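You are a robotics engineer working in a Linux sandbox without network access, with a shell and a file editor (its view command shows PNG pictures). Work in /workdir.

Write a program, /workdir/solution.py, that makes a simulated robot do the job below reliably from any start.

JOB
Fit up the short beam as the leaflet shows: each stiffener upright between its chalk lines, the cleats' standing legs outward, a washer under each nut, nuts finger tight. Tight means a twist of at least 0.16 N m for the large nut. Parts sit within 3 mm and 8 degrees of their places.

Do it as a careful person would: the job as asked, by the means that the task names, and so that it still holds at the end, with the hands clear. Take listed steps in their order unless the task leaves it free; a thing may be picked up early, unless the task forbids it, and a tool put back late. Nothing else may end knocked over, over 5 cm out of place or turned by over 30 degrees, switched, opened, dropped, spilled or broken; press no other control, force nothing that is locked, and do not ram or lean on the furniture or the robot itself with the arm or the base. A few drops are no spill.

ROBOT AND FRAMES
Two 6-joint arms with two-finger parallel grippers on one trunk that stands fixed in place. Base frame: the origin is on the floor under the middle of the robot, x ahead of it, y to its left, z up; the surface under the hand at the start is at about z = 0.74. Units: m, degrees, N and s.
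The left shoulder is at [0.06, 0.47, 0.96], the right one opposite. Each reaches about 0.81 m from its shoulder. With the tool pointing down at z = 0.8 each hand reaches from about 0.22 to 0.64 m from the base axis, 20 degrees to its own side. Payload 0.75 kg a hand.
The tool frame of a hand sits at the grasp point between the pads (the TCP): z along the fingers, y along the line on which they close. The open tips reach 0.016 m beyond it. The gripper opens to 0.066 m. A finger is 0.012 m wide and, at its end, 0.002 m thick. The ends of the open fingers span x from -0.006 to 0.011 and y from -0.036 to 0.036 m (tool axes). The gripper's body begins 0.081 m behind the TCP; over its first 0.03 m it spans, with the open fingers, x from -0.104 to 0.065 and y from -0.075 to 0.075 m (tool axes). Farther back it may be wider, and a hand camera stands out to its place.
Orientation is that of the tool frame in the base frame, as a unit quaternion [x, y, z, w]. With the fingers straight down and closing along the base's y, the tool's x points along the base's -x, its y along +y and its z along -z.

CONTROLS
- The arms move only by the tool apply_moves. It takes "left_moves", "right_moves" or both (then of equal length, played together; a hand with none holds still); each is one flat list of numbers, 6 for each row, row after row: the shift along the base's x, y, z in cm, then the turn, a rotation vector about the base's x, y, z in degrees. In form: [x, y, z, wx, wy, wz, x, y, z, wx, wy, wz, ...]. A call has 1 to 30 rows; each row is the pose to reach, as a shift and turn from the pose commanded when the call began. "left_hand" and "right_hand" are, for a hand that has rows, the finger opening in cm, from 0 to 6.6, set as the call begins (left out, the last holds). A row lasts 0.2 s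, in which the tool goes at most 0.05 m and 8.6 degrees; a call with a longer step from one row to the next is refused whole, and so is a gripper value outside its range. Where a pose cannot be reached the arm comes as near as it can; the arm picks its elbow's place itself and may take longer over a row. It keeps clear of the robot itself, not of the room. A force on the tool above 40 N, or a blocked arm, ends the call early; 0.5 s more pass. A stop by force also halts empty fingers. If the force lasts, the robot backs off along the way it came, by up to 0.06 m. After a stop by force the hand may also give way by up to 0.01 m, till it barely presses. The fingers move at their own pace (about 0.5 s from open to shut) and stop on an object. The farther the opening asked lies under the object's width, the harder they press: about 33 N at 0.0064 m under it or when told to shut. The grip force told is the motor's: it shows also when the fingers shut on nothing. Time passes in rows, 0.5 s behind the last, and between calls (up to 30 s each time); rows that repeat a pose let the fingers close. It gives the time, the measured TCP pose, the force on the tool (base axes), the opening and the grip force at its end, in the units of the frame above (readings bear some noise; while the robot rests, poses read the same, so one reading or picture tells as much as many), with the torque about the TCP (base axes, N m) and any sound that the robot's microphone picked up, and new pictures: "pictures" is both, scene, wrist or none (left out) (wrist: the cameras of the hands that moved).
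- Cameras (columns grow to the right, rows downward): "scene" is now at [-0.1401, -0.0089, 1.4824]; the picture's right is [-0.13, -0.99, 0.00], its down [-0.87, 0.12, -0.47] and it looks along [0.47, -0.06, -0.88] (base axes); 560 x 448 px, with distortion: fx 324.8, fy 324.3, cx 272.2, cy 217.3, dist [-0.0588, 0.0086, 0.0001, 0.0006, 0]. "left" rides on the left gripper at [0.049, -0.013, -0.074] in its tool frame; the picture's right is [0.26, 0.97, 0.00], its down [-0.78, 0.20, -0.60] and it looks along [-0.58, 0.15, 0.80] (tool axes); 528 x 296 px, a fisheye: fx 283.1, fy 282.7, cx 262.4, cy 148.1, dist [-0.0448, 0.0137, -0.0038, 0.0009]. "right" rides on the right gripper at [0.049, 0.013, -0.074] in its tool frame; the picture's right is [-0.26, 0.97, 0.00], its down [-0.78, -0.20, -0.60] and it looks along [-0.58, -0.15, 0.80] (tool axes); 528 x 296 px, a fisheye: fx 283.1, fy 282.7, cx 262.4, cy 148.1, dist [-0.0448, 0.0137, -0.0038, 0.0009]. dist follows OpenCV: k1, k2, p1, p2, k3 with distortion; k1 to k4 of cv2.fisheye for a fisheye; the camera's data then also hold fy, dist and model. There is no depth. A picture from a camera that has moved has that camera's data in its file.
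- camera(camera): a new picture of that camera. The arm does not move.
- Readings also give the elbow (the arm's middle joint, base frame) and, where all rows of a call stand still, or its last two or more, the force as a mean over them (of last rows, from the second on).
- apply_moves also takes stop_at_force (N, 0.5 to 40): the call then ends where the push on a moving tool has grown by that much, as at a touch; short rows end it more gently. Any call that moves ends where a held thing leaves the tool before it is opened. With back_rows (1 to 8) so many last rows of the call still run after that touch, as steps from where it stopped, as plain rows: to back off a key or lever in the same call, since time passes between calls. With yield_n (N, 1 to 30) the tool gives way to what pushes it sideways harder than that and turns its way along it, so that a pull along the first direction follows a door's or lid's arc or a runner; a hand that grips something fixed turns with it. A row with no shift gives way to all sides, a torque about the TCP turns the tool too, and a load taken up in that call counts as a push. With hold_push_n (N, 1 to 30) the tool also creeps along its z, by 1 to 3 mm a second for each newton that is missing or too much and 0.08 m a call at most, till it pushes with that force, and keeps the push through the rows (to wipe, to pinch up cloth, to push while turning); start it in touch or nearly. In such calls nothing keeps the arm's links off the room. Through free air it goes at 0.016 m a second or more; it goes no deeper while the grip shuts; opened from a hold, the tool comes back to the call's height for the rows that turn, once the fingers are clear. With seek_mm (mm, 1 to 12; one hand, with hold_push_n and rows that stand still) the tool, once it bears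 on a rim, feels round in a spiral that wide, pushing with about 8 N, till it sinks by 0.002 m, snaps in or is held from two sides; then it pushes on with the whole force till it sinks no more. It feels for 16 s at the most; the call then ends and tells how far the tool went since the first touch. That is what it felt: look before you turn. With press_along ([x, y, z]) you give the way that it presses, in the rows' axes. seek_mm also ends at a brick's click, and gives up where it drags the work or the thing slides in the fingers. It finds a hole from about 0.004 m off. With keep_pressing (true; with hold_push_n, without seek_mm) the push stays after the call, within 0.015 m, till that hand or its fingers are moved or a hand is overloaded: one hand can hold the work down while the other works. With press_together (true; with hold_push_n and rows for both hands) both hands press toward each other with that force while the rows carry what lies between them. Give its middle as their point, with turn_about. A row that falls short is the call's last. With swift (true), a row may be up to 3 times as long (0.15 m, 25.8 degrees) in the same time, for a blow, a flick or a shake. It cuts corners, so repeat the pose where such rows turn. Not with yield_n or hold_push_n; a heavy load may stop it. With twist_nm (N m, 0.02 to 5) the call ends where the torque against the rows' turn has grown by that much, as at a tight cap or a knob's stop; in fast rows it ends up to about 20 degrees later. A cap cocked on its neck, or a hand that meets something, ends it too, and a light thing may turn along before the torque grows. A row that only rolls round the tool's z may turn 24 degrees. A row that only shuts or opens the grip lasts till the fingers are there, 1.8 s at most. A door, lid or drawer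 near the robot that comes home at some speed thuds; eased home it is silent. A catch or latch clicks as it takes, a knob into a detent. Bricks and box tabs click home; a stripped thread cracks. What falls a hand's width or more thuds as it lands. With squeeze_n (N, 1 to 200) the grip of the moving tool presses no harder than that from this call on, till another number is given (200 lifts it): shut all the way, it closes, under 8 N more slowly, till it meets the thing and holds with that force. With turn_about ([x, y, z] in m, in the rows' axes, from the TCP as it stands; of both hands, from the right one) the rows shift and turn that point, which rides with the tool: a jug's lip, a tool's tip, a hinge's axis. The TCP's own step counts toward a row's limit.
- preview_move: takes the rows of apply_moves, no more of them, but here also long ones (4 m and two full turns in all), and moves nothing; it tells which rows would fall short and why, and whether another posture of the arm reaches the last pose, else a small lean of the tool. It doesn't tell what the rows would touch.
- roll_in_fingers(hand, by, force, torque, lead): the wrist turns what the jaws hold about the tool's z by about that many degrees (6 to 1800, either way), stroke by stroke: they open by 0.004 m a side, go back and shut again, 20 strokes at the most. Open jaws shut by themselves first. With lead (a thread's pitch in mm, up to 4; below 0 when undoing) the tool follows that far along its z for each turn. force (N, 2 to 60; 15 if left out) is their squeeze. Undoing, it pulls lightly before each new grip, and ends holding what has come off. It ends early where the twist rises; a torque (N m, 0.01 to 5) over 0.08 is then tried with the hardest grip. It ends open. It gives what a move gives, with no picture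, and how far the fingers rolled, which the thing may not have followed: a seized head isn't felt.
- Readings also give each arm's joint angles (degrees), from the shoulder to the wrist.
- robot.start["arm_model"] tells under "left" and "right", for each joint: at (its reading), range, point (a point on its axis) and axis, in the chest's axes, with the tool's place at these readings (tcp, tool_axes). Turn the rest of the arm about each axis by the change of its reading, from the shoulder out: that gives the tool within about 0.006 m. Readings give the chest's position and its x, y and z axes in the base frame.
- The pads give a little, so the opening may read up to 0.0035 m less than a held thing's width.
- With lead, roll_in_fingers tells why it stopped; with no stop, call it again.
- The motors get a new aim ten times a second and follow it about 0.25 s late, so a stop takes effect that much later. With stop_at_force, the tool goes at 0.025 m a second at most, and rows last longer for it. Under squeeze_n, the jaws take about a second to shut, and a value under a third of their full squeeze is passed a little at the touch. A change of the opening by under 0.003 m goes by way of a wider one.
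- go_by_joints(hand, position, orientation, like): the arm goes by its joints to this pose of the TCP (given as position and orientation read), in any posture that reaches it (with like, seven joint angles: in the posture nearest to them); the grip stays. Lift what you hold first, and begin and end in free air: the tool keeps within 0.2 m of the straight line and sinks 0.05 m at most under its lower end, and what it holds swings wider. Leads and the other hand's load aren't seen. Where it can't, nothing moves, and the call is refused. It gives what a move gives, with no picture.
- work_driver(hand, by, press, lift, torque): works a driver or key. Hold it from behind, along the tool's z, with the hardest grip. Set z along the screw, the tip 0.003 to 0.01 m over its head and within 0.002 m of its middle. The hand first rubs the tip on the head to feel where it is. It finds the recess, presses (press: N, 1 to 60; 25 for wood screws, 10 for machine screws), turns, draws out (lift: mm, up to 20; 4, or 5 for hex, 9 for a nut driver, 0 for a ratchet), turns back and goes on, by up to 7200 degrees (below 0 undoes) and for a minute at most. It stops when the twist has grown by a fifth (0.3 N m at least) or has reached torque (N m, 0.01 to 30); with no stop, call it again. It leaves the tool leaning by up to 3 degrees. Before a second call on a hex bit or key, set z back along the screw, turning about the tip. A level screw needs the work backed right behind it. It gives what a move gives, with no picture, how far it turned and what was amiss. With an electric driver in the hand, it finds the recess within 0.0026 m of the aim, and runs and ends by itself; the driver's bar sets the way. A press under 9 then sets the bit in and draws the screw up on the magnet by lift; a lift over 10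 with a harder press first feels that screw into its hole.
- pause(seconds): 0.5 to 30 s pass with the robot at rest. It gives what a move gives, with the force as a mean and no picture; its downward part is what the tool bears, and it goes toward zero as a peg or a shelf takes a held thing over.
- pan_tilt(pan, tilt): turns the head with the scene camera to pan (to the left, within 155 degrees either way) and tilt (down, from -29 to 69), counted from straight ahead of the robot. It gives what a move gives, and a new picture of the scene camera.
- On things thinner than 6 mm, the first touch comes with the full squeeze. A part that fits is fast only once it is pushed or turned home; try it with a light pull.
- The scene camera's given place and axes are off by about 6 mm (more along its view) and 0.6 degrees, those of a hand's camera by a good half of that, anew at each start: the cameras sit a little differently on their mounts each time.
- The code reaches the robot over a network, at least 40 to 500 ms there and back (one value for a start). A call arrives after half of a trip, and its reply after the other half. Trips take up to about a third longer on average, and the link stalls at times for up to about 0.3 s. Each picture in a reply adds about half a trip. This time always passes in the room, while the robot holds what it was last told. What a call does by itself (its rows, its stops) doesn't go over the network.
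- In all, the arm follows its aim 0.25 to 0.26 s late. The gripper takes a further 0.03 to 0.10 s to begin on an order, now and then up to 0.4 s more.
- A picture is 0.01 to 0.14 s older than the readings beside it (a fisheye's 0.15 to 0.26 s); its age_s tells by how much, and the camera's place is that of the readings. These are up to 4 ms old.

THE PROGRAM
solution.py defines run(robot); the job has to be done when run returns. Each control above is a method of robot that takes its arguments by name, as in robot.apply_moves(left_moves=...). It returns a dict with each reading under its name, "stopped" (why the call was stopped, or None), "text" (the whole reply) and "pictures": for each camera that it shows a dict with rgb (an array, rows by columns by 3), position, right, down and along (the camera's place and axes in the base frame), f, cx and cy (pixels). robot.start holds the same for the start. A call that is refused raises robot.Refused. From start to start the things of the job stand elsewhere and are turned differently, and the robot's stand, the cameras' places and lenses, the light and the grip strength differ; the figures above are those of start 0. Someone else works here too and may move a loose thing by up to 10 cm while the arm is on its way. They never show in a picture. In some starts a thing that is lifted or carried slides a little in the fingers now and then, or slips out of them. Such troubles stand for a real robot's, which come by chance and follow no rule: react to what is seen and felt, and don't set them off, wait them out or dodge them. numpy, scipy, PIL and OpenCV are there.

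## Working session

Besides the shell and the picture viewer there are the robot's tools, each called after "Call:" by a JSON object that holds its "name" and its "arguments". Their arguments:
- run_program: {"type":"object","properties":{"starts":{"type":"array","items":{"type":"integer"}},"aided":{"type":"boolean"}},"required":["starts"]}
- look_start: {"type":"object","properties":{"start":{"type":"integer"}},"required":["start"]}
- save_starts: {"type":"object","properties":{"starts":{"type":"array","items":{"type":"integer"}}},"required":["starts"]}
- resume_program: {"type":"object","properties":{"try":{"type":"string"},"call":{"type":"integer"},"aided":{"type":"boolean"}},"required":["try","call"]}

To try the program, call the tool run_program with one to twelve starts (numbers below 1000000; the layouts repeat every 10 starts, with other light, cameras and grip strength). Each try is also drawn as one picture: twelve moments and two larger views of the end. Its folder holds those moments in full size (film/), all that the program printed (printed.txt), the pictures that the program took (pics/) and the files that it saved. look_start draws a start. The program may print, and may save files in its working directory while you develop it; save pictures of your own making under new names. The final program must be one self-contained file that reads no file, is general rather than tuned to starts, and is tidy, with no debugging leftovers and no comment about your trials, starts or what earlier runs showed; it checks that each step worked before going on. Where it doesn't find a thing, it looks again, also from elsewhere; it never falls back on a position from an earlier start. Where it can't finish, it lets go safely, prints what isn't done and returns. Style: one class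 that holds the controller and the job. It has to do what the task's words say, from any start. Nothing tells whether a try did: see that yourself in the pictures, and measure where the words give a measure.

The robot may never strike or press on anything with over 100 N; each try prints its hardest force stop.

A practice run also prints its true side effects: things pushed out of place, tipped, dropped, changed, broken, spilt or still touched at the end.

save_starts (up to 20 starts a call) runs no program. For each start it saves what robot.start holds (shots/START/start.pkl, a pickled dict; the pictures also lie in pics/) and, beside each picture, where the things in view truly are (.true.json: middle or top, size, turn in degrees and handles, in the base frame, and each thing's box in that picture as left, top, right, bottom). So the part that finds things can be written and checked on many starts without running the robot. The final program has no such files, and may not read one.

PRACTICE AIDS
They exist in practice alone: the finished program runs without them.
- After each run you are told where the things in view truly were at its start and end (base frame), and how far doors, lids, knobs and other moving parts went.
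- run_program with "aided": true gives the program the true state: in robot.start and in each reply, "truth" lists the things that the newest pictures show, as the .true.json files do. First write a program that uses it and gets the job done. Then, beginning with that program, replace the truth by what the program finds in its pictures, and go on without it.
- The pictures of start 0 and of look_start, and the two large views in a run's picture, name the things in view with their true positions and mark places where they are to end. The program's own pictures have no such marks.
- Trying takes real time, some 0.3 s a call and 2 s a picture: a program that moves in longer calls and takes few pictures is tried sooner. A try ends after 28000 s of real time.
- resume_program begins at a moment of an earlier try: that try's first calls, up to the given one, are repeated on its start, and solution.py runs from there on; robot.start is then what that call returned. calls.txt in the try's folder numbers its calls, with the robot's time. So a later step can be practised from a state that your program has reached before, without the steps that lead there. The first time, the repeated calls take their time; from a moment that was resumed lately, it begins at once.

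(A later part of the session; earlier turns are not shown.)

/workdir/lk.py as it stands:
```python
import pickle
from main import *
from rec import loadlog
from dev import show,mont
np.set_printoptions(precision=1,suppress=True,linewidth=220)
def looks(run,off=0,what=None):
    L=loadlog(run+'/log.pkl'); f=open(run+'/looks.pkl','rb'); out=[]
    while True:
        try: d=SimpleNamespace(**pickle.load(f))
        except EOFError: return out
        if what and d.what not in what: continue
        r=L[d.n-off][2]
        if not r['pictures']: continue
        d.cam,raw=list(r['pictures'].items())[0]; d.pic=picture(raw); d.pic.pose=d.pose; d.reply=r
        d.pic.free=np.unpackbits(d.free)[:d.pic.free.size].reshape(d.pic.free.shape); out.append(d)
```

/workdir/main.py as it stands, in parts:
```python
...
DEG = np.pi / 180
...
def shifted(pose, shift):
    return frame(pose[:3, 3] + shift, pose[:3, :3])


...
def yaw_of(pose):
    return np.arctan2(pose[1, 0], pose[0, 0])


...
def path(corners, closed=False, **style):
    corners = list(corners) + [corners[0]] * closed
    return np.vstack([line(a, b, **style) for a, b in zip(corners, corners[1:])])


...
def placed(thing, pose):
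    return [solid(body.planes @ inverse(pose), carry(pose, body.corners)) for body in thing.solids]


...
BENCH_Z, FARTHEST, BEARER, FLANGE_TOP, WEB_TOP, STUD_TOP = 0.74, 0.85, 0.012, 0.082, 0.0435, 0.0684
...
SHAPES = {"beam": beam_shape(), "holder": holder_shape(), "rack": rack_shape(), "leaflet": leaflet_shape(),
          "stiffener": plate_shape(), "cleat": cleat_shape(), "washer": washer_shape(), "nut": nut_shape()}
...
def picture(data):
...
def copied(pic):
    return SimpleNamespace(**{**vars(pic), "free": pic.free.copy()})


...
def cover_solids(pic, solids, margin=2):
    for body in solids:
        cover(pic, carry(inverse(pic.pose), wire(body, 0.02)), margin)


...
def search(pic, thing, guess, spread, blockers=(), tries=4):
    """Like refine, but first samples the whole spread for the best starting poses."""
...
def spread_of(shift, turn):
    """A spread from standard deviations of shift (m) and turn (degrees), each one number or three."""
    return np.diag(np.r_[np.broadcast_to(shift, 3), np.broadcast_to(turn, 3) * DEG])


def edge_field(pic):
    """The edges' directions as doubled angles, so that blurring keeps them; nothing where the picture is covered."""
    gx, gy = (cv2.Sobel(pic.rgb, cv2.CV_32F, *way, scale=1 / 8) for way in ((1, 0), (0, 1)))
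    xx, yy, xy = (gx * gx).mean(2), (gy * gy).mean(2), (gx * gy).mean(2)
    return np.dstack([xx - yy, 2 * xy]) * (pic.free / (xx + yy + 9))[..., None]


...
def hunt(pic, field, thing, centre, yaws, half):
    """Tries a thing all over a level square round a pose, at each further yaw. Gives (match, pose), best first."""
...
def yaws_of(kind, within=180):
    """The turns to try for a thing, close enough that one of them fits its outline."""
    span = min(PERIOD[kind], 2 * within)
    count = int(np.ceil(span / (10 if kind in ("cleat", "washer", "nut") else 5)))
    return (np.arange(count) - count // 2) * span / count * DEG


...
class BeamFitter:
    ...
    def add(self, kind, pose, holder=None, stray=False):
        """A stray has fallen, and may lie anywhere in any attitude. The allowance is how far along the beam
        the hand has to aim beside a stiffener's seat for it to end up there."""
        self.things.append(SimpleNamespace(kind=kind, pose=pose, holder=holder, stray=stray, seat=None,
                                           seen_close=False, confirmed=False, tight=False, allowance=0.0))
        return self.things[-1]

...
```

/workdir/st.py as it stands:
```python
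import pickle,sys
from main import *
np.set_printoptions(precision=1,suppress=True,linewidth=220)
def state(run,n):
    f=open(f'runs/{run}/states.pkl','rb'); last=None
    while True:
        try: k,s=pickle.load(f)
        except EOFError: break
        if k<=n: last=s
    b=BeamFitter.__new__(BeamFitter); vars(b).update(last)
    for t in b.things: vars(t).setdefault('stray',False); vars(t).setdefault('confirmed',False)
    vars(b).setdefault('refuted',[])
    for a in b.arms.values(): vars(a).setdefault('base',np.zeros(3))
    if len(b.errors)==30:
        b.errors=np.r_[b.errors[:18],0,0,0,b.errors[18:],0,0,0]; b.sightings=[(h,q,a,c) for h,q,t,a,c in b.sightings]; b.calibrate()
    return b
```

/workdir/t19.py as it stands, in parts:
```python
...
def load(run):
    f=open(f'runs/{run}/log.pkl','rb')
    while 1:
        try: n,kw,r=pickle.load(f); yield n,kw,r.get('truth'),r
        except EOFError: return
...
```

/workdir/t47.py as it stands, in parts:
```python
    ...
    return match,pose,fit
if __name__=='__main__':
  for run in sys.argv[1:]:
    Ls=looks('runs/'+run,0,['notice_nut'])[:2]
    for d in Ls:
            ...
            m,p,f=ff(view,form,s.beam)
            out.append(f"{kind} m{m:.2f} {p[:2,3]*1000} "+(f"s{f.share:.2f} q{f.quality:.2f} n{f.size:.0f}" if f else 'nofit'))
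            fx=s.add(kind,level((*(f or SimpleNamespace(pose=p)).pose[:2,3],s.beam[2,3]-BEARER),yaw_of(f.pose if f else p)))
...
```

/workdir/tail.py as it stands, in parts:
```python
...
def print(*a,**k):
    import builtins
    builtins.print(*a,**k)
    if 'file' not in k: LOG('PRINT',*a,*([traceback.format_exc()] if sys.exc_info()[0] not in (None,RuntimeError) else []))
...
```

```bash
cd /workdir; cat src/b_shapes.py | sed -n 1,200p
```

```text
# ---------------------------------------------------------------- shapes of the things
# An edge is a table of samples: place (3), step to the next sample (3), is-a-bright-line, weight.
# A solid is a convex body with its planes and corners. A post is a cylinder, whose outline depends on the view.

def line(a, b, step=0.003, bright=False, weight=1.0):
    a, b = np.array(a, float), np.array(b, float)
    count = max(2, round(np.linalg.norm(b - a) / step))
    places = a + np.outer((np.arange(count) + 0.5) / count, b - a)
    return np.c_[places, np.tile(np.r_[(b - a) / count, bright, weight], (count, 1))]


def path(corners, closed=False, **style):
    corners = list(corners) + [corners[0]] * closed
    return np.vstack([line(a, b, **style) for a, b in zip(corners, corners[1:])])


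def ring(centre, radius, count=24, axes=(0, 1), weight=1.0):
    angle = (np.arange(count) + 0.5) * 2 * np.pi / count
    u, v = np.eye(3)[list(axes)]
    out = np.outer(np.cos(angle), u) + np.outer(np.sin(angle), v)
    ahead = np.outer(-np.sin(angle), u) + np.outer(np.cos(angle), v)
    return np.c_[np.array(centre) + radius * out, ahead * radius * 2 * np.pi / count, np.tile([0, weight], (count, 1))]


def solid(planes, corners):
    return SimpleNamespace(planes=planes, corners=corners, low=corners.min(0), high=corners.max(0))


def hull(corners):
    body = ConvexHull(np.array(corners, float))
    distinct = np.unique(np.round(body.equations, 6), axis=0, return_index=True)[1]
    return solid(body.equations[distinct], body.points[body.vertices])


def box(low, high):
    return hull(list(product(*zip(low, high))))


def drum(x, y, radius, low, high):
    return hull([(x + radius * np.cos(a), y + radius * np.sin(a), z)
                 for a in np.arange(16) * np.pi / 8 for z in (low, high)])


def rectangle(half_x, half_y, z):
    return [(-half_x, -half_y, z), (half_x, -half_y, z), (half_x, half_y, z), (-half_x, half_y, z)]


def wire(body, step):
    """Points along the edges of a solid."""
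    faces = ConvexHull(body.corners).simplices
    pairs = {tuple(sorted((face[i], face[i - 1]))) for face in faces for i in range(3)}
    return np.vstack([body.corners] + [line(*body.corners[list(pair)], step)[:, :3] for pair in sorted(pairs)])


def shape(edges=(), solids=(), posts=(), step=None):
    """With a step, the shape also gets points to test against the solids of others."""
    return SimpleNamespace(edges=np.vstack([np.zeros((0, 8)), *edges]), solids=list(solids), posts=list(posts),
                           points=np.vstack([wire(body, step) for body in solids]) if step else None)


def placed(thing, pose):
    return [solid(body.planes @ inverse(pose), carry(pose, body.corners)) for body in thing.solids]


def depth_in(body, points):
    """How deep points lie in a solid; below zero outside."""
    return -(points @ body.planes[:, :3].T + body.planes[:, 3]).max(1)


def joined(thing, other, pose):
    """One shape of a thing and another that stands at this pose in its frame."""
    edges = np.c_[carry(pose, other.edges[:, :3]), other.edges[:, 3:6] @ pose[:3, :3].T, other.edges[:, 6:]]
    return shape([thing.edges, edges], thing.solids + placed(other, pose), thing.posts, step=0.007)


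def clearance(thing, pose, solids, enough=0.012):
    points, back, least = carry(pose, thing.points), inverse(pose), enough
    low, high = points.min(0) - enough, points.max(0) + enough
    for body in solids:
        if (body.low < high).all() and (body.high > low).all():
            corners = carry(back, body.corners)
            near = points[((points > body.low - enough) & (points < body.high + enough)).all(1)]
            least = min(least, -depth_in(body, near).max(initial=-enough),
                        *(-depth_in(own, corners).max() for own in thing.solids))
    return least


# The beam's frame lies under its middle, on the bearers, with y along it.
BENCH_Z, FARTHEST, BEARER, FLANGE_TOP, WEB_TOP, STUD_TOP = 0.74, 0.85, 0.012, 0.082, 0.0435, 0.0684
HALF_LENGTH, HALF_OUTER, HALF_INNER = 0.2, 0.08, 0.0726
STUD_X, STUD_Y, CHALK_Y = 0.028, 0.15, 0.045


def beam_shape():
    end, outer, inner, fillet = HALF_LENGTH, HALF_OUTER, HALF_INNER, 0.0053
    edges, posts = [], []
    solids = [box((-inner, -end, FLANGE_TOP - WEB_TOP), (inner, end, WEB_TOP))]
    for a in (-1, 1):
        solids += [box((a * inner, -end, 0), (a * outer, end, FLANGE_TOP)),
                   box((-0.1, a * 0.08, -BEARER), (0.1, a * 0.12, 0))]
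        for x, z, weight in ((outer, FLANGE_TOP, 1), (inner, FLANGE_TOP, 1), (outer, 0, 0.5),
                             (inner, WEB_TOP + fillet, 0.5)):
            edges.append(line((a * x, -end, z), (a * x, end, z), 0.004, weight=weight))
        edges.append(line((-0.066, a * end, WEB_TOP), (0.066, a * end, WEB_TOP)))
        for b in (-1, 1):
            chalk, x, y = a * CHALK_Y + b * 0.0075, a * STUD_X, b * STUD_Y
            edges += [line((a * outer, b * end, 0), (a * outer, b * end, FLANGE_TOP)),
                      line((a * inner, b * end, WEB_TOP + fillet), (a * inner, b * end, FLANGE_TOP)),
                      line((-0.06, chalk, WEB_TOP), (0.06, chalk, WEB_TOP), bright=True),
                      line((a * inner, chalk, FLANGE_TOP), (a * outer, chalk, FLANGE_TOP), bright=True),
                      path([(a * 0.083, b * 0.08, 0), (a * 0.1, b * 0.08, 0), (a * 0.1, b * 0.12, 0),
                            (a * 0.083, b * 0.12, 0)], weight=0.4),
                      ring((x, y, STUD_TOP), 0.00592, weight=2)]
            solids.append(drum(x, y, 0.008, WEB_TOP, STUD_TOP - 0.001))
            posts.append((np.array([x, y, WEB_TOP]), np.array([x, y, STUD_TOP - 0.002]), 0.008))
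    return shape(edges, solids, posts)


# The frame of any other thing lies in the middle of its underside.
PLATE_HALF, PLATE_THICK, PLATE_TALL = 0.072, 0.008, 0.038
CLEAT_BACK, CLEAT_HALF, CLEAT_TALL, CLEAT_THICK, CLEAT_HOLE_X = 0.0375, 0.055, 0.05, 0.006, -0.0125
WASHER_RADIUS, WASHER_THICK = 0.015, 0.004
NUT_FLATS, NUT_TALL, PITCH = 0.024, 0.013, 0.002
SLOT_Z, PEG_Z, PEGS_X = 0.003, 0.016, (np.arange(4) - 1.5) * 0.054
PEGS, SLOT = [level((x, 0, PEG_Z)) for x in PEGS_X], level((0, 0, SLOT_Z))


def plate_shape(snipe=0.008):
    a, b, top = PLATE_HALF, PLATE_THICK / 2, PLATE_TALL
    profile = [(-a, top), (-a, snipe), (snipe - a, 0), (a - snipe, 0), (a, snipe), (a, top)]
    edges = [path([(x, y, z) for x, z in profile], closed=True) for y in (-b, b)]
    edges += [line((x, -b, top), (x, b, top), 0.0015, weight=2) for x in (-a, a)]
    return shape(edges, [hull([(x, y, z) for x, z in profile for y in (-b, b)])], step=0.005)


def cleat_shape(bore=0.0089, hole_z=0.0314):
    """The standing leg is at the +x end."""
    back, half, tall, thick = CLEAT_BACK, CLEAT_HALF, CLEAT_TALL, CLEAT_THICK
    profile = [(-back, 0), (-back, thick), (back - thick, thick), (back - thick, tall), (back, tall), (back, 0)]
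    edges = [path([(x, y, z) for x, z in profile], closed=True) for y in (-half, half)]
    edges += [line((x, -half, z), (x, half, z), weight=0.6 if z == 0 else 1) for x, z in profile]
    for y in (-STUD_X, STUD_X):
        edges += [ring((CLEAT_HOLE_X, y, z), bore, weight=2) for z in (0, thick)]
        edges += [ring((x, y, hole_z), bore, axes=(1, 2), weight=0.6) for x in (back - thick, back)]
    legs = [box((-back, -half, 0), (back, half, thick)), box((back - thick, -half, 0), (back, half, tall))]
    return shape(edges, legs, step=0.005)


def washer_shape(bore=0.0086):
    top = WASHER_THICK
    return shape([ring((0, 0, top), WASHER_RADIUS, 40), ring((0, 0, top), bore, 28),
                  ring((0, 0, 0), WASHER_RADIUS, 40, weight=0.7)], [drum(0, 0, WASHER_RADIUS, 0, top)], step=0.02)


def nut_shape(bore=0.008):
    """A flat faces along x."""
    corners = [(NUT_FLATS / np.sqrt(3) * np.cos(a), NUT_FLATS / np.sqrt(3) * np.sin(a))
               for a in (np.arange(6) + 0.5) * np.pi / 3]
    edges = [path([(x, y, z) for x, y in corners], closed=True, step=0.002) for z in (0, NUT_TALL)]
    edges += [line((x, y, 0), (x, y, NUT_TALL), 0.002) for x, y in corners]
    edges += [ring((0, 0, z), bore, weight=0.6) for z in (0, NUT_TALL)]
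    return shape(edges, [hull([(x, y, z) for x, y in corners for z in (0, NUT_TALL)])], step=0.007)


def lugs(start, end, half):
    return [path([(a * start, -half, 0.0013), (a * end, -half, 0.0013), (a * end, half, 0.0013),
                  (a * start, half, 0.0013)]) for a in (-1, 1)]


def holder_shape(long=0.0807, half=0.0152, top=0.012):
    edges = [path(rectangle(long, half, top), closed=True), *lugs(long, 0.0947, half)]
    edges += [line((-long, y, 0), (long, y, 0), weight=0.5) for y in (-half, half)]
    return shape(edges, [box((-long, -half, 0), (long, half, top)), box((-0.095, -half, 0), (0.095, half, 0.002))])


def rack_shape(long=0.1, half=0.0165, top=0.004):
    edges = [path(rectangle(long, half, top), closed=True), *lugs(long, 0.1145, half)]
    edges += [ring((x, 0, PEG_Z + WASHER_THICK), 0.008, 12) for x in PEGS_X]
    posts = [drum(x, 0, 0.0115, top, PEG_Z) for x in PEGS_X]
    return shape(edges, [box((-0.115, -half, 0), (0.115, half, top))] + posts)


def leaflet_shape(half=0.2125, foot=-0.0893, head=0.06, top=0.266):
    """The sheet leans back toward +x."""
    sheet = [(foot, -half, 0), (head, -half, top), (head, half, top), (foot, half, 0)]
    return shape([path(sheet, closed=True, step=0.006)], [hull(sheet + [(0.1, -0.1, 0), (0.1, 0.1, 0)])])


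SHAPES = {"beam": beam_shape(), "holder": holder_shape(), "rack": rack_shape(), "leaflet": leaflet_shape(),
          "stiffener": plate_shape(), "cleat": cleat_shape(), "washer": washer_shape(), "nut": nut_shape()}
SHAPES["full holder"] = joined(SHAPES["holder"], SHAPES["stiffener"], SLOT)
PERIOD = {"beam": 180, "full holder": 180, "rack": 180, "leaflet": 360, "stiffener": 180, "cleat": 360, "washer": 10,
          "nut": 60}
CHANNEL = shape(solids=[box((-0.085, -0.21, WEB_TOP), (0.085, 0.21, 0.3))])
PLATFORM = box((-0.3, -0.7, 0.7), (0.184, 0.7, 0.862))
BENCH_TOP = box((0, -1, 0.6), (1, 1, BENCH_Z - 0.005))

# How a part can come to rest: upright first. A cleat may also lie on its back, or stand like a tent.
```

```bash
cd /workdir; for f in runs/03[0-7]_start*/dev.txt; do grep -m1 survey $f | grep -q 'le\[' || echo "no leaflet: $f"; done; for f in runs/037_start*/dev.txt runs/033_start*/dev.txt; do echo -n "$f "; grep -m2 survey $f | tail -1| grep -o 'le\[[^]]*\]\|ho\[[^]]*\]' | tr '\n' ' '; echo; done; cat > t48.py <<'E'
from lk import *
from st import state
import sys
for run in sys.argv[1:]:
    d=looks('runs/'+run,0,['notice_nut'])[0]; pic=copied(d.pic); beam=d.beam
    cover_solids(pic, placed(SHAPES["beam"], beam), 1)
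    thing = SHAPES["leaflet"]
    found = hunt(pic, edge_field(pic), thing, shifted(beam, (0.23, 0, -BEARER)), yaws_of("leaflet", 30), 0.18)
    print(run,beam[:3,3]*1000,yaw_of(beam)/DEG)
    for m,pose in found[:5]:
        f=search(pic, thing, pose, spread_of((0.012, 0.012, 0.0005), (0.05, 0.05, 3)))
        print(f"   m{m:.2f}",pose[:2,3]*1000,f"{yaw_of(pose)/DEG:.0f}",f and f"{f.pose[:2,3]*1000} {yaw_of(f.pose)/DEG:.1f} s{f.share:.2f} q{f.quality:.2f} n{f.size:.0f} v{f.value:.0f}")
E
OMP_NUM_THREADS=1 python t48.py 037_start91 037_start98 037_start90 037_start92
```

```text
no leaflet: runs/031_start65/dev.txt
no leaflet: runs/032_start62/dev.txt
no leaflet: runs/034_start84/dev.txt
no leaflet: runs/035_start88/dev.txt
no leaflet: runs/037_start91/dev.txt
no leaflet: runs/037_start98/dev.txt
runs/037_start100/dev.txt le[669   9] ho[ 294 -395] ho[295 296] 
runs/037_start104/dev.txt le[809 -43] ho[ 402 -342] ho[403 342] 
runs/037_start90/dev.txt le[679  16] ho[ 310 -392] ho[304 299] 
runs/037_start91/dev.txt 
runs/037_start92/dev.txt le[755 -46] ho[ 357 -336] ho[346 353] 
runs/037_start93/dev.txt le[658   5] ho[ 296 -391] ho[295 299] 
runs/037_start94/dev.txt le[834 -40] ho[ 426 -346] ho[419 347] 
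runs/037_start95/dev.txt le[ 660 -112] ho[ 301 -394] ho[299 294] 
runs/037_start96/dev.txt le[873 -63] ho[453 263] ho[ 449 -427] 
runs/037_start97/dev.txt le[910 -99] ho[ 456 -393] ho[458 288] 
runs/037_start98/dev.txt 
runs/037_start99/dev.txt le[734  59] ho[346 393] ho[ 347 -292] 
runs/033_start80/dev.txt le[674   9] ho[ 302 -394] ho[302 290] 
runs/033_start81/dev.txt le[746 -21] ho[ 340 -351] ho[352 338] 
runs/033_start82/dev.txt le[722 -62] ho[ 327 -343] ho[331 346] 
runs/033_start83/dev.txt le[655  -5] ho[296 295] ho[ 286 -394] 
runs/033_start84/dev.txt le[808 -45] ho[ 402 -340] ho[402 342] 
runs/033_start85/dev.txt le[ 661 -114] ho[ 299 -392] ho[300 294] 
runs/033_start86/dev.txt le[878 -86] ho[456 242] ho[ 454 -449] 
runs/033_start87/dev.txt le[906 -95] ho[ 457 -396] ho[452 293] 
runs/033_start88/dev.txt le[856   8] ho[ 451 -353] ho[445 335] 
runs/033_start89/dev.txt le[735  59] ho[ 349 -297] ho[345 392] 
037_start91 [466.1   4.  752. ] -0.33482421400686163
   m0.81 [721.8  -8.8] 15 [714.7  -2.6] 11.5 s0.79 q0.68 n66 v43
   m0.76 [709.   -8.8] 10 [711.5  -7. ] 9.6 s0.69 q0.69 n63 v44
   m0.68 [721.8   4. ] 5 [710.5   0.2] 9.7 s0.73 q0.71 n63 v43
   m0.60 [721.8  -8.8] 20 [715.9  -3.8] 12.1 s0.79 q0.64 n66 v39
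   m0.56 [734.7   4. ] -0 [746.4   8.3] 0.1 s0.57 q0.37 n88 v32
037_start98 [579.5   0.7 752. ] -0.3656940228155297
   m0.74 [822.3  13.6] -0 [827.7  15.4] -0.2 s0.75 q0.74 n59 v43
   m0.66 [822.3  13.6] -5 [827.8   8.8] -0.6 s0.72 q0.72 n58 v41
   m0.62 [822.3  13.6] 5 [827.6  15.4] -0.0 s0.75 q0.74 n59 v42
   m0.50 [822.3  13.6] -10 [827.6   8.9] -0.8 s0.72 q0.72 n59 v37
   m0.40 [835.2   0.7] 10 [825.3   9.8] 4.7 s0.66 q0.55 n58 v30
037_start90 [451.8 -45.1 752. ] 0.6604642910697718
   m1.04 [681.8  19.2] 16 [679.1  16.3] 14.9 s1.00 q0.98 n66 v64
   m0.91 [694.6  19.2] 11 [679.3  16.3] 14.8 s1.00 q0.98 n66 v63
   m0.76 [707.5  19.2] 6 [718.3  25. ] 2.6 s0.65 q0.48 n66 v31
   m0.73 [694.6  19.2] 21 [679.2  16.3] 15.0 s1.00 q0.97 n66 v62
   m0.58 [707.5  19.2] 1 [717.4  25.2] 1.9 s0.61 q0.47 n65 v30
037_start92 [496.7  11.2 752. ] 0.9465098880314435
   m0.80 [752.4 -40.2] -9 [755.4 -45.9] -7.6 s1.00 q0.99 n56 v55
   m0.71 [765.2 -53.1] -4 [755.7 -46. ] -7.5 s1.00 q0.99 n56 v55
   m0.67 [752.4 -40.2] -14 [755.4 -45.9] -7.8 s1.00 q0.98 n57 v53
   m0.61 [778.1 -53.1] 1 [756.  -46.1] -7.3 s1.00 q0.99 n56 v50
   m0.51 [752.4 -40.2] -19 [755.3 -45.8] -7.9 s0.99 q0.98 n57 v49
```

```bash
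cd /workdir; cat src/d_control.py
```

```text
# ---------------------------------------------------------------- the controller and the job

PARKED = {hand: pointing((0.25, 0.47 * side, 1.02)) for hand, side in SIDE.items()}
SAFE_HEIGHT, PRESS, LIFT_TORQUE = 0.11, 0.006, 9.9
TIGHT, WRIST_FRICTION, SHORT_STROKE, FAIR_STROKE = 0.24, 0.03, 32 * DEG, 44 * DEG
VIEWS = [(-0.12, 0.17, 0.23, -25, 10, 0.066), (-0.07, 0.2, 0.18, -80, 0, 0.045), (-0.1, 0.12, 0.15, 20, 15, 0.066),
         (-0.12, 0.1, 0.18, -30, -15, 0.03), (-0.03, 0.15, 0.135, -45, 20, 0.066)]


def cheapest(options):
    return min(options, key=lambda option: option.cost, default=None)


class BeamFitter:
    """Finds the parts, moves the arms by what the hand cameras see, and fits up the beam."""

    def __init__(self, robot):
        self.robot, self.reply = robot, robot.start
        self.arms = {hand: SimpleNamespace(
            aim=read_pose(robot.start, hand), aim_known=False, opening=0.066, part=None, grip=None, hold=None,
            load=0.0, strength=LIFT_TORQUE, trim=np.zeros((2, 6)), offsets=np.zeros(6), mount=np.eye(4),
            base=np.zeros(3), slack=np.zeros(6)) for hand in SIDE}
        self.beam, self.beam_guess, self.bench, self.sightings, self.things = None, None, None, [], []
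        self.searched, self.inspected, self.dropped, self.refuted = False, False, None, []
        self.faults = RuntimeError, ValueError, cv2.error, robot.Refused
        self.errors, self.doubt = np.zeros(36), np.diag(self.error_priors() ** 2)

    # ------------------------------------------------------------ calibration

    @staticmethod
    def error_priors():
        """Likely sizes of the errors: the beam's pose, then each arm's joints, camera mount and base."""
        mount = 0.0025, 0.0025, 0.004, 0.25 * DEG, 0.25 * DEG, 0.25 * DEG
        arm = np.r_[np.array([1.2, 1.0, 1.0, 2.5, 2.0, 3.0]) * DEG, mount, 0.0012, 0.0012, 0.0004]
        return np.r_[0.008, 0.008, 0.003, 0.05 * DEG, 0.05 * DEG, 1 * DEG, arm, arm]

    @staticmethod
    def slots(hand):
        first = 6 if hand == "left" else 21
        return slice(first, first + 6), slice(first + 6, first + 12), slice(first + 12, first + 15)

    def tool_at(self, hand, q):
        arm = self.arms[hand]
        return shifted(forward(hand, q + arm.offsets), arm.base)

    def mount(self, hand):
        return MOUNT[hand] @ self.arms[hand].mount

    def predict(self, hand, q):
        """How the camera should see the beam (the fingers, if q is None), and the errors' effect on that."""
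        joints, mount, base = self.slots(hand)
        view, effect = inverse(self.mount(hand)), np.zeros((6, len(self.errors)))
        if q is not None:
            view = view @ inverse(self.tool_at(hand, q)) @ self.beam
            back = np.kron(np.eye(2), self.beam[:3, :3].T)
            effect[:, :6], effect[:, base] = np.eye(6), -back[:, :3]
            effect[:, joints] = -back @ jacobian(hand, q + self.arms[hand].offsets, self.beam[:3, 3])
        effect[:, mount] = -adjoint(inverse(view))
        return view, effect

    def calibrate(self):
        """Least squares over all sightings for the beam's pose and the errors of the arms."""
        prior, before = np.diag(self.error_priors() ** -2.0), self.beam
        for _ in range(3):
            normal, pull = prior.copy(), -prior @ self.errors
            for hand, q, seen, info in self.sightings:
                view, effect = self.predict(hand, q)
                miss = untwist(inverse(view) @ seen)
                weighted = effect.T @ info / np.sqrt(1 + miss @ info @ miss / 20)
                normal, pull = normal + weighted @ effect, pull + weighted @ miss
            self.doubt = np.linalg.inv(normal)
            self.errors = self.errors + self.doubt @ pull
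            self.beam = self.beam_guess @ twist(self.errors[:6])
            for hand, arm in self.arms.items():
                joints, mount, base = self.slots(hand)
                arm.offsets, arm.mount, arm.base = self.errors[joints], twist(self.errors[mount]), self.errors[base]
        for thing in self.things:
            thing.pose = self.beam @ inverse(before) @ thing.pose

    def record(self, hand, q, seen, info, play):
        """Keeps a sighting, trusted no further than the play (a spread) that the model leaves out."""
        info = 0.4 * info
        info = info - info @ play @ np.linalg.solve(np.eye(play.shape[1]) + play.T @ info @ play, play.T @ info)
        self.sightings.append((hand, q, seen, info))
        self.calibrate()

    def sight_fingers(self, hand, pic):
        view, effect = self.predict(hand, None)
        play = spread_of((0.0002, 0.0005, 0.0003), 0.1)
        spread = np.linalg.cholesky(effect @ self.doubt @ effect.T + play @ play.T)
        bare = SimpleNamespace(**{**vars(pic), "pose": np.eye(4), "free": np.ones_like(pic.free)})
        fit = search(bare, finger_shape(round(self.arms[hand].opening, 4))[0], view, spread)
        if fit and fit.share > 0.75:
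            self.record(hand, None, fit.pose, fit.info, play)
        return fit

    def sight_beam(self, hand, pic):
        """Finds the camera's true pose from the beam; a hand without a load learns from it for good."""
        arm, q = self.arms[hand], self.joints(hand)
        view, effect = self.predict(hand, q)
        bend = np.array([0.04, 0.04, 0.05, 0.1, 0.1, 0.1]) * DEG * (1 + 5 * arm.load)
        play = effect[:, self.slots(hand)[0]] * bend
        spread = np.linalg.cholesky(effect @ self.doubt @ effect.T + play @ play.T)
        fit = search(pic, SHAPES["beam"], pic.pose @ view, spread, self.solids(fixed=False), tries=6)
        if not fit or fit.size < 25 or fit.share < 0.6:
            return None
        seen = inverse(pic.pose) @ fit.pose
        if not arm.load:
            self.record(hand, q, seen, fit.info, play)
            view = self.predict(hand, q)[0]
        weighted = play.T @ fit.info * 0.4
        arm.slack = bend * np.linalg.solve(np.eye(6) + weighted @ play, weighted @ untwist(inverse(view) @ seen))
        pic.pose = self.tool(hand) @ self.mount(hand)
        return fit

    def hand_picture(self, hand):
        """The hand's newest picture with its true pose, the fingers masked out."""
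        if hand not in self.reply.get("pictures", {}):
            self.reply = {**self.reply, **self.robot.camera(camera=hand)}
        pic = picture(self.reply["pictures"][hand])
        pic.pose = self.tool(hand) @ self.mount(hand)
        for body in finger_shape(round(self.reply[hand + "_grip_width"], 3))[1]:
            cover(pic, carry(inverse(self.mount(hand)), body))
        return pic

    def learn_arm(self, hand):
        """Looks at the beam and the fingers from several postures."""
        side, seen = SIDE[hand], 0
        for x, y, z, heading, tilt, opening in VIEWS:
            goal = pointing(self.beam[:3, 3] + (x, side * y, z), side * heading * DEG, tilt * DEG)
            self.move(hand, from_polar(hand, to_polar(hand, goal), 0.58), opening=opening, look=True)
            self.sight_fingers(hand, self.hand_picture(hand))
            seen += bool(self.sight_beam(hand, self.hand_picture(hand)))
        return seen >= 3

    # ------------------------------------------------------------ motion

    def joints(self, hand):
        return read_joints(self.reply, hand)

    def tool(self, hand):
        """Where the tool truly is."""
        return self.tool_at(hand, self.joints(hand) + self.arms[hand].slack)

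    def motor_angles(self, hand, tool):
        arm = self.arms[hand]
        return solve_joints(hand, shifted(tool, -arm.base)) - arm.offsets - arm.slack

    def resting_aim(self, hand, q):
        """The aim at which the arm rests at these angles; after a stop the robot sets about the same."""
        return forward(hand, q - rest_band(hand, q, self.arms[hand].load).mean(0))

    def send(self, hand, aims, opening=None, look=False, swift=False, **options):
        """Plays the aims row by row. Returns why they were stopped, or None."""
        arm, rows, last = self.arms[hand], [], self.arms[hand].aim
        pace, options = (3, {**options, "swift": True}) if swift else (1, options)
        for aim in aims:
            rows += between(last, aim, 0.048 * pace, 8.3 * DEG * pace)
            last = aim
        while rows:
            count = next((i for i, row in enumerate(rows[:30]) if np.linalg.norm(gap(arm.aim, row)[3:]) > 2.7), 30)
            part, rows = rows[:count], rows[count:]
            call = {hand + "_moves": [float(value) for row in part
                                      for value in gap(arm.aim, row) * np.repeat([100, 1 / DEG], 3)], **options}
            if opening is not None:
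                call[hand + "_hand"], arm.opening, opening = round(100 * opening, 2), opening, None
            if look and not rows:
                call["pictures"] = "wrist"
            self.reply = self.robot.apply_moves(**call)
            arm.aim = part[-1]
            stop = self.reply["stopped"] or next((key for key in self.reply if "out of reach" in key), None)
            if stop:
                arm.aim, arm.aim_known = self.resting_aim(hand, self.joints(hand)), False
                return stop
        return None

    def overloaded(self, hand, q):
        """Whether the shoulder can only hold or lower its load here, but not raise it."""
        arm = self.arms[hand]
        return arm.load > 0 and shoulder_torque(hand, q, arm.load) > arm.strength

    def track_for(self, hand, poses):
        """Motor angles from here through the poses. An overloaded shoulder stays, and the tool leans instead."""
        track = [self.joints(hand)]
        for pose in poses:
            q = self.motor_angles(hand, pose)
            if q[1] < track[-1][1] and self.overloaded(hand, track[-1]):
                q = with_shoulder_at(hand, q, track[-1][1], self.arms[hand].hold[:3, 3])
            track.append(q)
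        return np.array(track)

    def follow(self, hand, poses, opening=None, wait=0, look=False, free=True, **options):
        """Leads the tool through these true poses, each joint's aim set ahead by its sag and friction.
        In free air it learns from where the arm ends up, and a stop is a fault; otherwise the stop is returned."""
        arm, start, track = self.arms[hand], self.joints(hand), self.track_for(hand, poses)
        low, high = rest_band(hand, start, arm.load) + arm.trim
        place = np.clip((start - solve_joints(hand, arm.aim) - low) / (high - low), 0.15, 0.85)
        aims, turned = [arm.aim] * wait, start.copy()
        for previous, q in zip(track, track[1:]):
            going = np.abs(q - turned) > (0.03 if free else 0.12) * DEG
            new_place = np.where(going, q < turned, place)
            if np.abs(new_place - place)[1:3].max() > 0.4:
                low, high = rest_band(hand, previous, arm.load) + arm.trim
                aims.append(forward(hand, previous - low - new_place * (high - low)))
            place, turned = new_place, np.where(going, q, turned)
            low, high = rest_band(hand, q, arm.load) + arm.trim
            aims.append(forward(hand, q - low - place * (high - low)))
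        stretched = track[-1][2] < -62 * DEG
        stop = self.send(hand, aims + aims[-1:] * (free * (1 + 5 * stretched) + look), opening, look, **options)
        if stop and "blocked" in stop and (torque := shoulder_torque(hand, self.joints(hand), arm.load)) > 9:
            arm.strength = min(arm.strength, torque - 0.2)
        if free and stop:
            raise RuntimeError(f"the {hand} arm's move ended early: {stop}")
        if free:
            miss = gap(forward(hand, track[-1]), forward(hand, self.joints(hand)))[:3]
            lever = jacobian(hand, track[-1])[:3, :3]
            share = np.linalg.solve(lever.T @ lever + 0.006 * np.eye(3), lever.T @ miss)
            for joint in np.flatnonzero(np.isin(place[:3], (0, 1)) & (np.linalg.norm(miss) < 0.008)):
                arm.trim[int(place[joint]), joint] += 0.35 * share[joint]
            arm.trim += np.outer([-0.5, 0.5], np.maximum(arm.trim[0] - arm.trim[1] - 0.6 * (high - low), 0))
        return stop

    def move(self, hand, goal, stride=0.03, **options):
        return self.follow(hand, between(self.tool(hand), goal, stride), **options)

    def settle(self, hand, goal, within=0.0007, tries=4):
        """Creeps onto a pose in free air."""
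        for _ in range(tries):
            miss = gap(*(forward(hand, q) for q in self.track_for(hand, [goal])))
            if np.linalg.norm(miss[:3] * (1, 1, 0.5)) < within and np.linalg.norm(miss[3:]) < 0.7 * DEG:
                return
            self.follow(hand, [goal])

    def relax(self, hand, opening):
        """Lets the arm bear only itself and press on nothing, then opens the fingers."""
        arm = self.arms[hand]
        arm.load = 0.0
        self.send(hand, [self.resting_aim(hand, self.joints(hand))])
        self.send(hand, [arm.aim], opening)

    def jump(self, hand, goal):
        """Goes to a pose by the joints, after which the arm's aim is known exactly."""
        arm, aim = self.arms[hand], self.resting_aim(hand, self.motor_angles(hand, goal))
        self.reply = self.robot.go_by_joints(hand=hand, position=aim[:3, 3].tolist(),
                                             orientation=Rotation.from_matrix(aim[:3, :3]).as_quat().tolist(),
                                             like=list(self.reply[hand + "_joint angles"]))
        arm.aim_known = not self.reply["stopped"]
        arm.aim = aim if arm.aim_known else self.resting_aim(hand, self.joints(hand))

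    def bulk(self, hand):
        """The shapes that go with the hand, and their poses in the tool frame."""
        arm = self.arms[hand]
        if arm.part:
            return [(hand_shape(hand, arm.grip.width), np.eye(4)), (SHAPES[arm.part.kind], arm.hold)]
        return [(hand_shape(hand, round(arm.opening, 3)), np.eye(4))]

    def aloft(self, hand, tool):
        """The pose raised, if need be, till the hand and its load are above all that lies on the bench."""
        lowest = min(carry(tool @ pose, thing.points)[:, 2].min() for thing, pose in self.bulk(hand))
        return shifted(tool, max(self.beam[2, 3] + SAFE_HEIGHT - lowest, 0) * UP)

    def travel(self, hand, goal, **options):
        """Rises, swings round the shoulder clear of the leaflet, and comes down on the goal."""
        arm, start = self.arms[hand], self.tool(hand)
        first, last = (to_polar(hand, self.aloft(hand, pose)) for pose in (start, goal))
        way = last - first
        count = int(max(np.linalg.norm(way[:3] * (1, max(first[0], last[0]), 1)) / 0.035,
                        np.hypot(way[1] + way[3], way[4]) / (7.5 * DEG))) + 2
        tall = [PLATFORM] + [body for thing in self.things if thing.kind == "leaflet"
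                             for body in placed(SHAPES["leaflet"], thing.pose)]
        swings = []
        for pull, lift in ((0, 0), (0.04, 0), (0, 0.04), (0.08, 0.03), (0.14, 0.06)):
            swing = [from_polar(hand, first + way * share + np.sin(np.pi * share) * np.array([-pull, 0, lift, 0, 0, 0]))
                     for share in np.linspace(0, 1, count + 1)]
            swing = [from_polar(hand, to_polar(hand, self.aloft(hand, pose))) for pose in swing]
            room = min(clearance(thing, tool @ pose, tall) for tool in swing[1:-1] for thing, pose in self.bulk(hand))
            swings.append((room, swing))
            if room > 0.01:
                break
        swing = max(swings, key=lambda option: option[0])[1]
        poses = between(start, swing[0], 0.03)
        if not arm.aim_known:
            self.follow(hand, poses, free=False)
            self.jump(hand, self.tool(hand))
            poses = []
        self.follow(hand, poses + swing + between(swing[-1], goal, 0.03), **options)

    def hop(self, hand, goal, **options):
        """Takes a load low and straight to a goal that is near and freely reached, else travels there."""
        start, solids = self.tool(hand), self.solids()
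        raised = shifted(start, 0.025 * UP)
        poses = between(raised, goal, 0.015)
        free = (self.strain(hand, tool) < 1 and clearance(thing, tool @ pose, solids) > 0.006
                for tool in poses for thing, pose in self.bulk(hand))
        if apart(start, goal) < 0.12 and all(free):
            return self.follow(hand, between(start, raised, 0.01) + poses, **options)
        return self.travel(hand, goal, **options)

    def park(self, hand):
        if np.linalg.norm(self.tool(hand)[:3, 3] - PARKED[hand][:3, 3]) > 0.03:
            self.travel(hand, PARKED[hand])
```

```bash
cd /workdir; cat > t49.py <<'E'
# leaflet fit on the first scene picture of all logged runs
from lk import *
import sys,glob,os
def first(run):
    f=open(run+'/looks.pkl','rb'); d=SimpleNamespace(**pickle.load(f))
    if d.what!='notice_nut' or d.n>8: return None
    fh=open(run+'/log.pkl','rb')
    for i in range(d.n+1): n,kw,r=pickle.load(fh)
    if 'scene' not in r['pictures']: return None
    p=r['pictures']['scene']; p['rgb']=cv2.imdecode(np.frombuffer(p.pop('png'),np.uint8),1)[:,:,::-1].copy()
    d.pic=picture(p); d.pic.pose=d.pose; d.pic.free=np.unpackbits(d.free)[:d.pic.free.size].reshape(d.pic.free.shape); d.run=run; return d
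if __name__=='__main__':
    out=[]; seen=set()
    for run in sorted(glob.glob('runs/0*_start*'),reverse=True):
        st=int(run.split('start')[1])
        if st in seen or not os.path.exists(run+'/looks.pkl'): continue
        try: d=first(run)
        except Exception as e: continue
        if d: seen.add(st); d.start=st; out.append(d)
    pickle.dump(out,open('firsts.pkl','wb')); print(len(out))
    thing = SHAPES["leaflet"]
    for d in sorted(out,key=lambda d:(d.start%10,d.start)):
        pic=copied(d.pic); beam=d.beam; cover_solids(pic, placed(SHAPES["beam"], beam), 1)
        found = hunt(pic, edge_field(pic), thing, shifted(beam, (0.23, 0, -BEARER)), yaws_of("leaflet", 30), 0.18)
        fits=[search(pic, thing, pose, spread_of((0.012, 0.012, 0.0005), (0.05, 0.05, 3))) for m,pose in found[:3]]
        f=max(filter(None,fits),key=lambda f:f.value)
        print(d.start,f"{(f.pose-beam)[:2,3]*1000} {yaw_of(f.pose)/DEG:.0f} s{f.share:.2f} q{f.quality:.2f}",end='; ',flush=True)
E
OMP_NUM_THREADS=1 timeout 500 python t49.py
```

```text
90
30 [229.2  59.1] 14 s1.00 q0.99; 40 [225.7  58.6] 15 s1.00 q0.88; 50 [229.4  59.4] 14 s1.00 q0.98; 60 [227.9  58.8] 14 s1.00 q0.93; 80 [228.8  56.7] 13 s1.00 q0.93; 90 [227.3  61.4] 15 s1.00 q0.98; 100 [229.2  58.8] 14 s1.00 q0.99; 200 [228.   58.1] 14 s1.00 q0.96; 210 [228.6  59.5] 14 s1.00 q0.98; 500 [227.2  59. ] 15 s1.00 q0.97; 600 [229.1  59.9] 14 s1.00 q0.99; 41 [255.3  -7.7] 10 s1.00 q0.98; 51 [260.3  -7.9] 9 s1.00 q0.96; 61 [253.7  -6.6] 11 s1.00 q0.88; 81 [256.1 -11.8] 10 s1.00 q0.98; 91 [245.4 -11. ] 10 s0.69 q0.69; 201 [255.4  -7.4] 11 s1.00 q0.97; 211 [255.1  -7.6] 10 s1.00 q0.97; 601 [250.9  -5.1] 12 s1.00 q0.88; 42 [257.7 -60.1] -8 s1.00 q0.99; 62 [254.7 -61.2] -9 s0.99 q0.95; 82 [248.2 -62.4] -10 s0.94 q0.76; 92 [258.8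 -57.1] -8 s1.00 q0.99; 202 [259.4 -60.9] -8 s1.00 q0.98; 502 [253.3 -60.6] -9 s0.99 q0.90; 602 [254.9 -62.1] -9 s0.98 q0.95; 33 [215.8  52.2] 1 s1.00 q0.92; 43 [219.3  49.5] 1 s1.00 q0.99; 63 [217.2  47.1] -0 s1.00 q0.92; 83 [218.9  47.1] -1 s1.00 q0.99; 93 [217.7  50. ] 0 s1.00 q0.98; 203 [223.3  48.9] -0 s1.00 q0.94; 603 [219.9  50.2] 1 s0.99 q0.98; 44 [262.3 -44.4] -4 s1.00 q0.99; 54 [264.9 -44. ] -3 s0.99 q0.98; 64 [254.7 -41.4] -4 s0.87 q0.77; 84 [262.1 -43.6] -4 s0.99 q0.97; 94 [266.7 -42.3] -3 s1.00 q0.96; 104 [262.4 -45. ] -5 s1.00 q0.98; 204 [261.3 -46.9] -5 s1.00 q0.96; 604 [266.6 -46.1] -5 s1.00 q0.94; 45 [216.2 -66. ] -2 s1.00 q0.97; 55 [214.  -64.9] -2 s1.00 q0.90; 65 [218.9 -65.8] -2 s1.00 q0.99; 85 [216.9 -65.2] -2 s1.00 q0.99; 95 [216.  -66.1] -3 s1.00 q0.97; 205 [218.5 -62. ] -1 s1.00 q0.97; 505 [216.9 -64.1] -2 s1.00 q0.97; 36 [279.4  20.5] -7 s1.00 q0.99; 46 [280.4  18.1] -7 s1.00 q0.99; 56 [277.5  21.8] -7 s1.00 q0.96; 66 [282.1  19.9] -7 s1.00 q0.98; 76 [279.5  21.5] -7 s1.00 q0.99; 86 [277.5  18.1] -7 s1.00 q0.97; 96 [278.3  20. ] -8 s1.00 q0.98; 206 [279.3  21.8] -7 s1.00 q0.99; 606 [280.6  18.5] -7 s1.00 q0.99; 37 [303.3 -44.7] -2 s1.00 q0.95; 47 [302.3 -44.8] -2 s1.00 q0.98; 57 [305.  -43.8] -3 s1.00 q0.99; 67 [302.5 -44.5] -3 s1.00 q0.94; 77 [304.3 -46.9] -4 s1.00 q0.97; 87 [307.9 -44.9] -2 s1.00 q0.98; 97 [306.3 -45.9] -3 s1.00 q0.97; 107 [308.2 -46. ] -3 s1.00 q0.97; 117 [307.5 -46. ] -3 s1.00 q0.94; 127 [302.6 -46.5] -3 s1.00 q0.98; 137 [308.4 -45.5] -2 s1.00 q0.94; 147 [301.9 -46.1] -3 s1.00 q0.93; 157 [303.4 -44.6] -3 s1.00 q0.98; 167 [304.1 -48.6] -5 s1.00 q0.98; 177 [301.8 -44.7] -3 s1.00 q0.92; 207 [302.2 -48.3] -4 s1.00 q0.98; 507 [306.  -46.7] -4 s1.00 q0.97; 607 [302.4 -43.9] -3 s1.00 q0.98; 48 [269.   15.8] 1 s1.00 q0.86; 58 [262.   10.6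] -1 s1.00 q0.98; 68 [261.4  13.5] 1 s1.00 q0.99; 88 [263.1  14.7] 1 s1.00 q0.99; 98 [248.2  14.7] -0 s0.75 q0.74; 208 [259.   18.4] 2 s1.00 q0.97; 508 [259.5  13.2] -1 s1.00 q0.95; 608 [260.9  12.2] 0 s1.00 q0.98; 49 [246.6   5.9] 12 s1.00 q0.98; 59 [243.5  11.1] 14 s1.00 q0.93; 69 [246.4   8.4] 14 s1.00 q0.98; 89 [243.5  10. ] 14 s1.00 q0.98; 99 [243.3   7.7] 13 s1.00 q0.98; 209 [244.3  10.9] 14 s1.00 q0.99; 609 [249.3   9.3] 13 s1.00 q0.96; 
```

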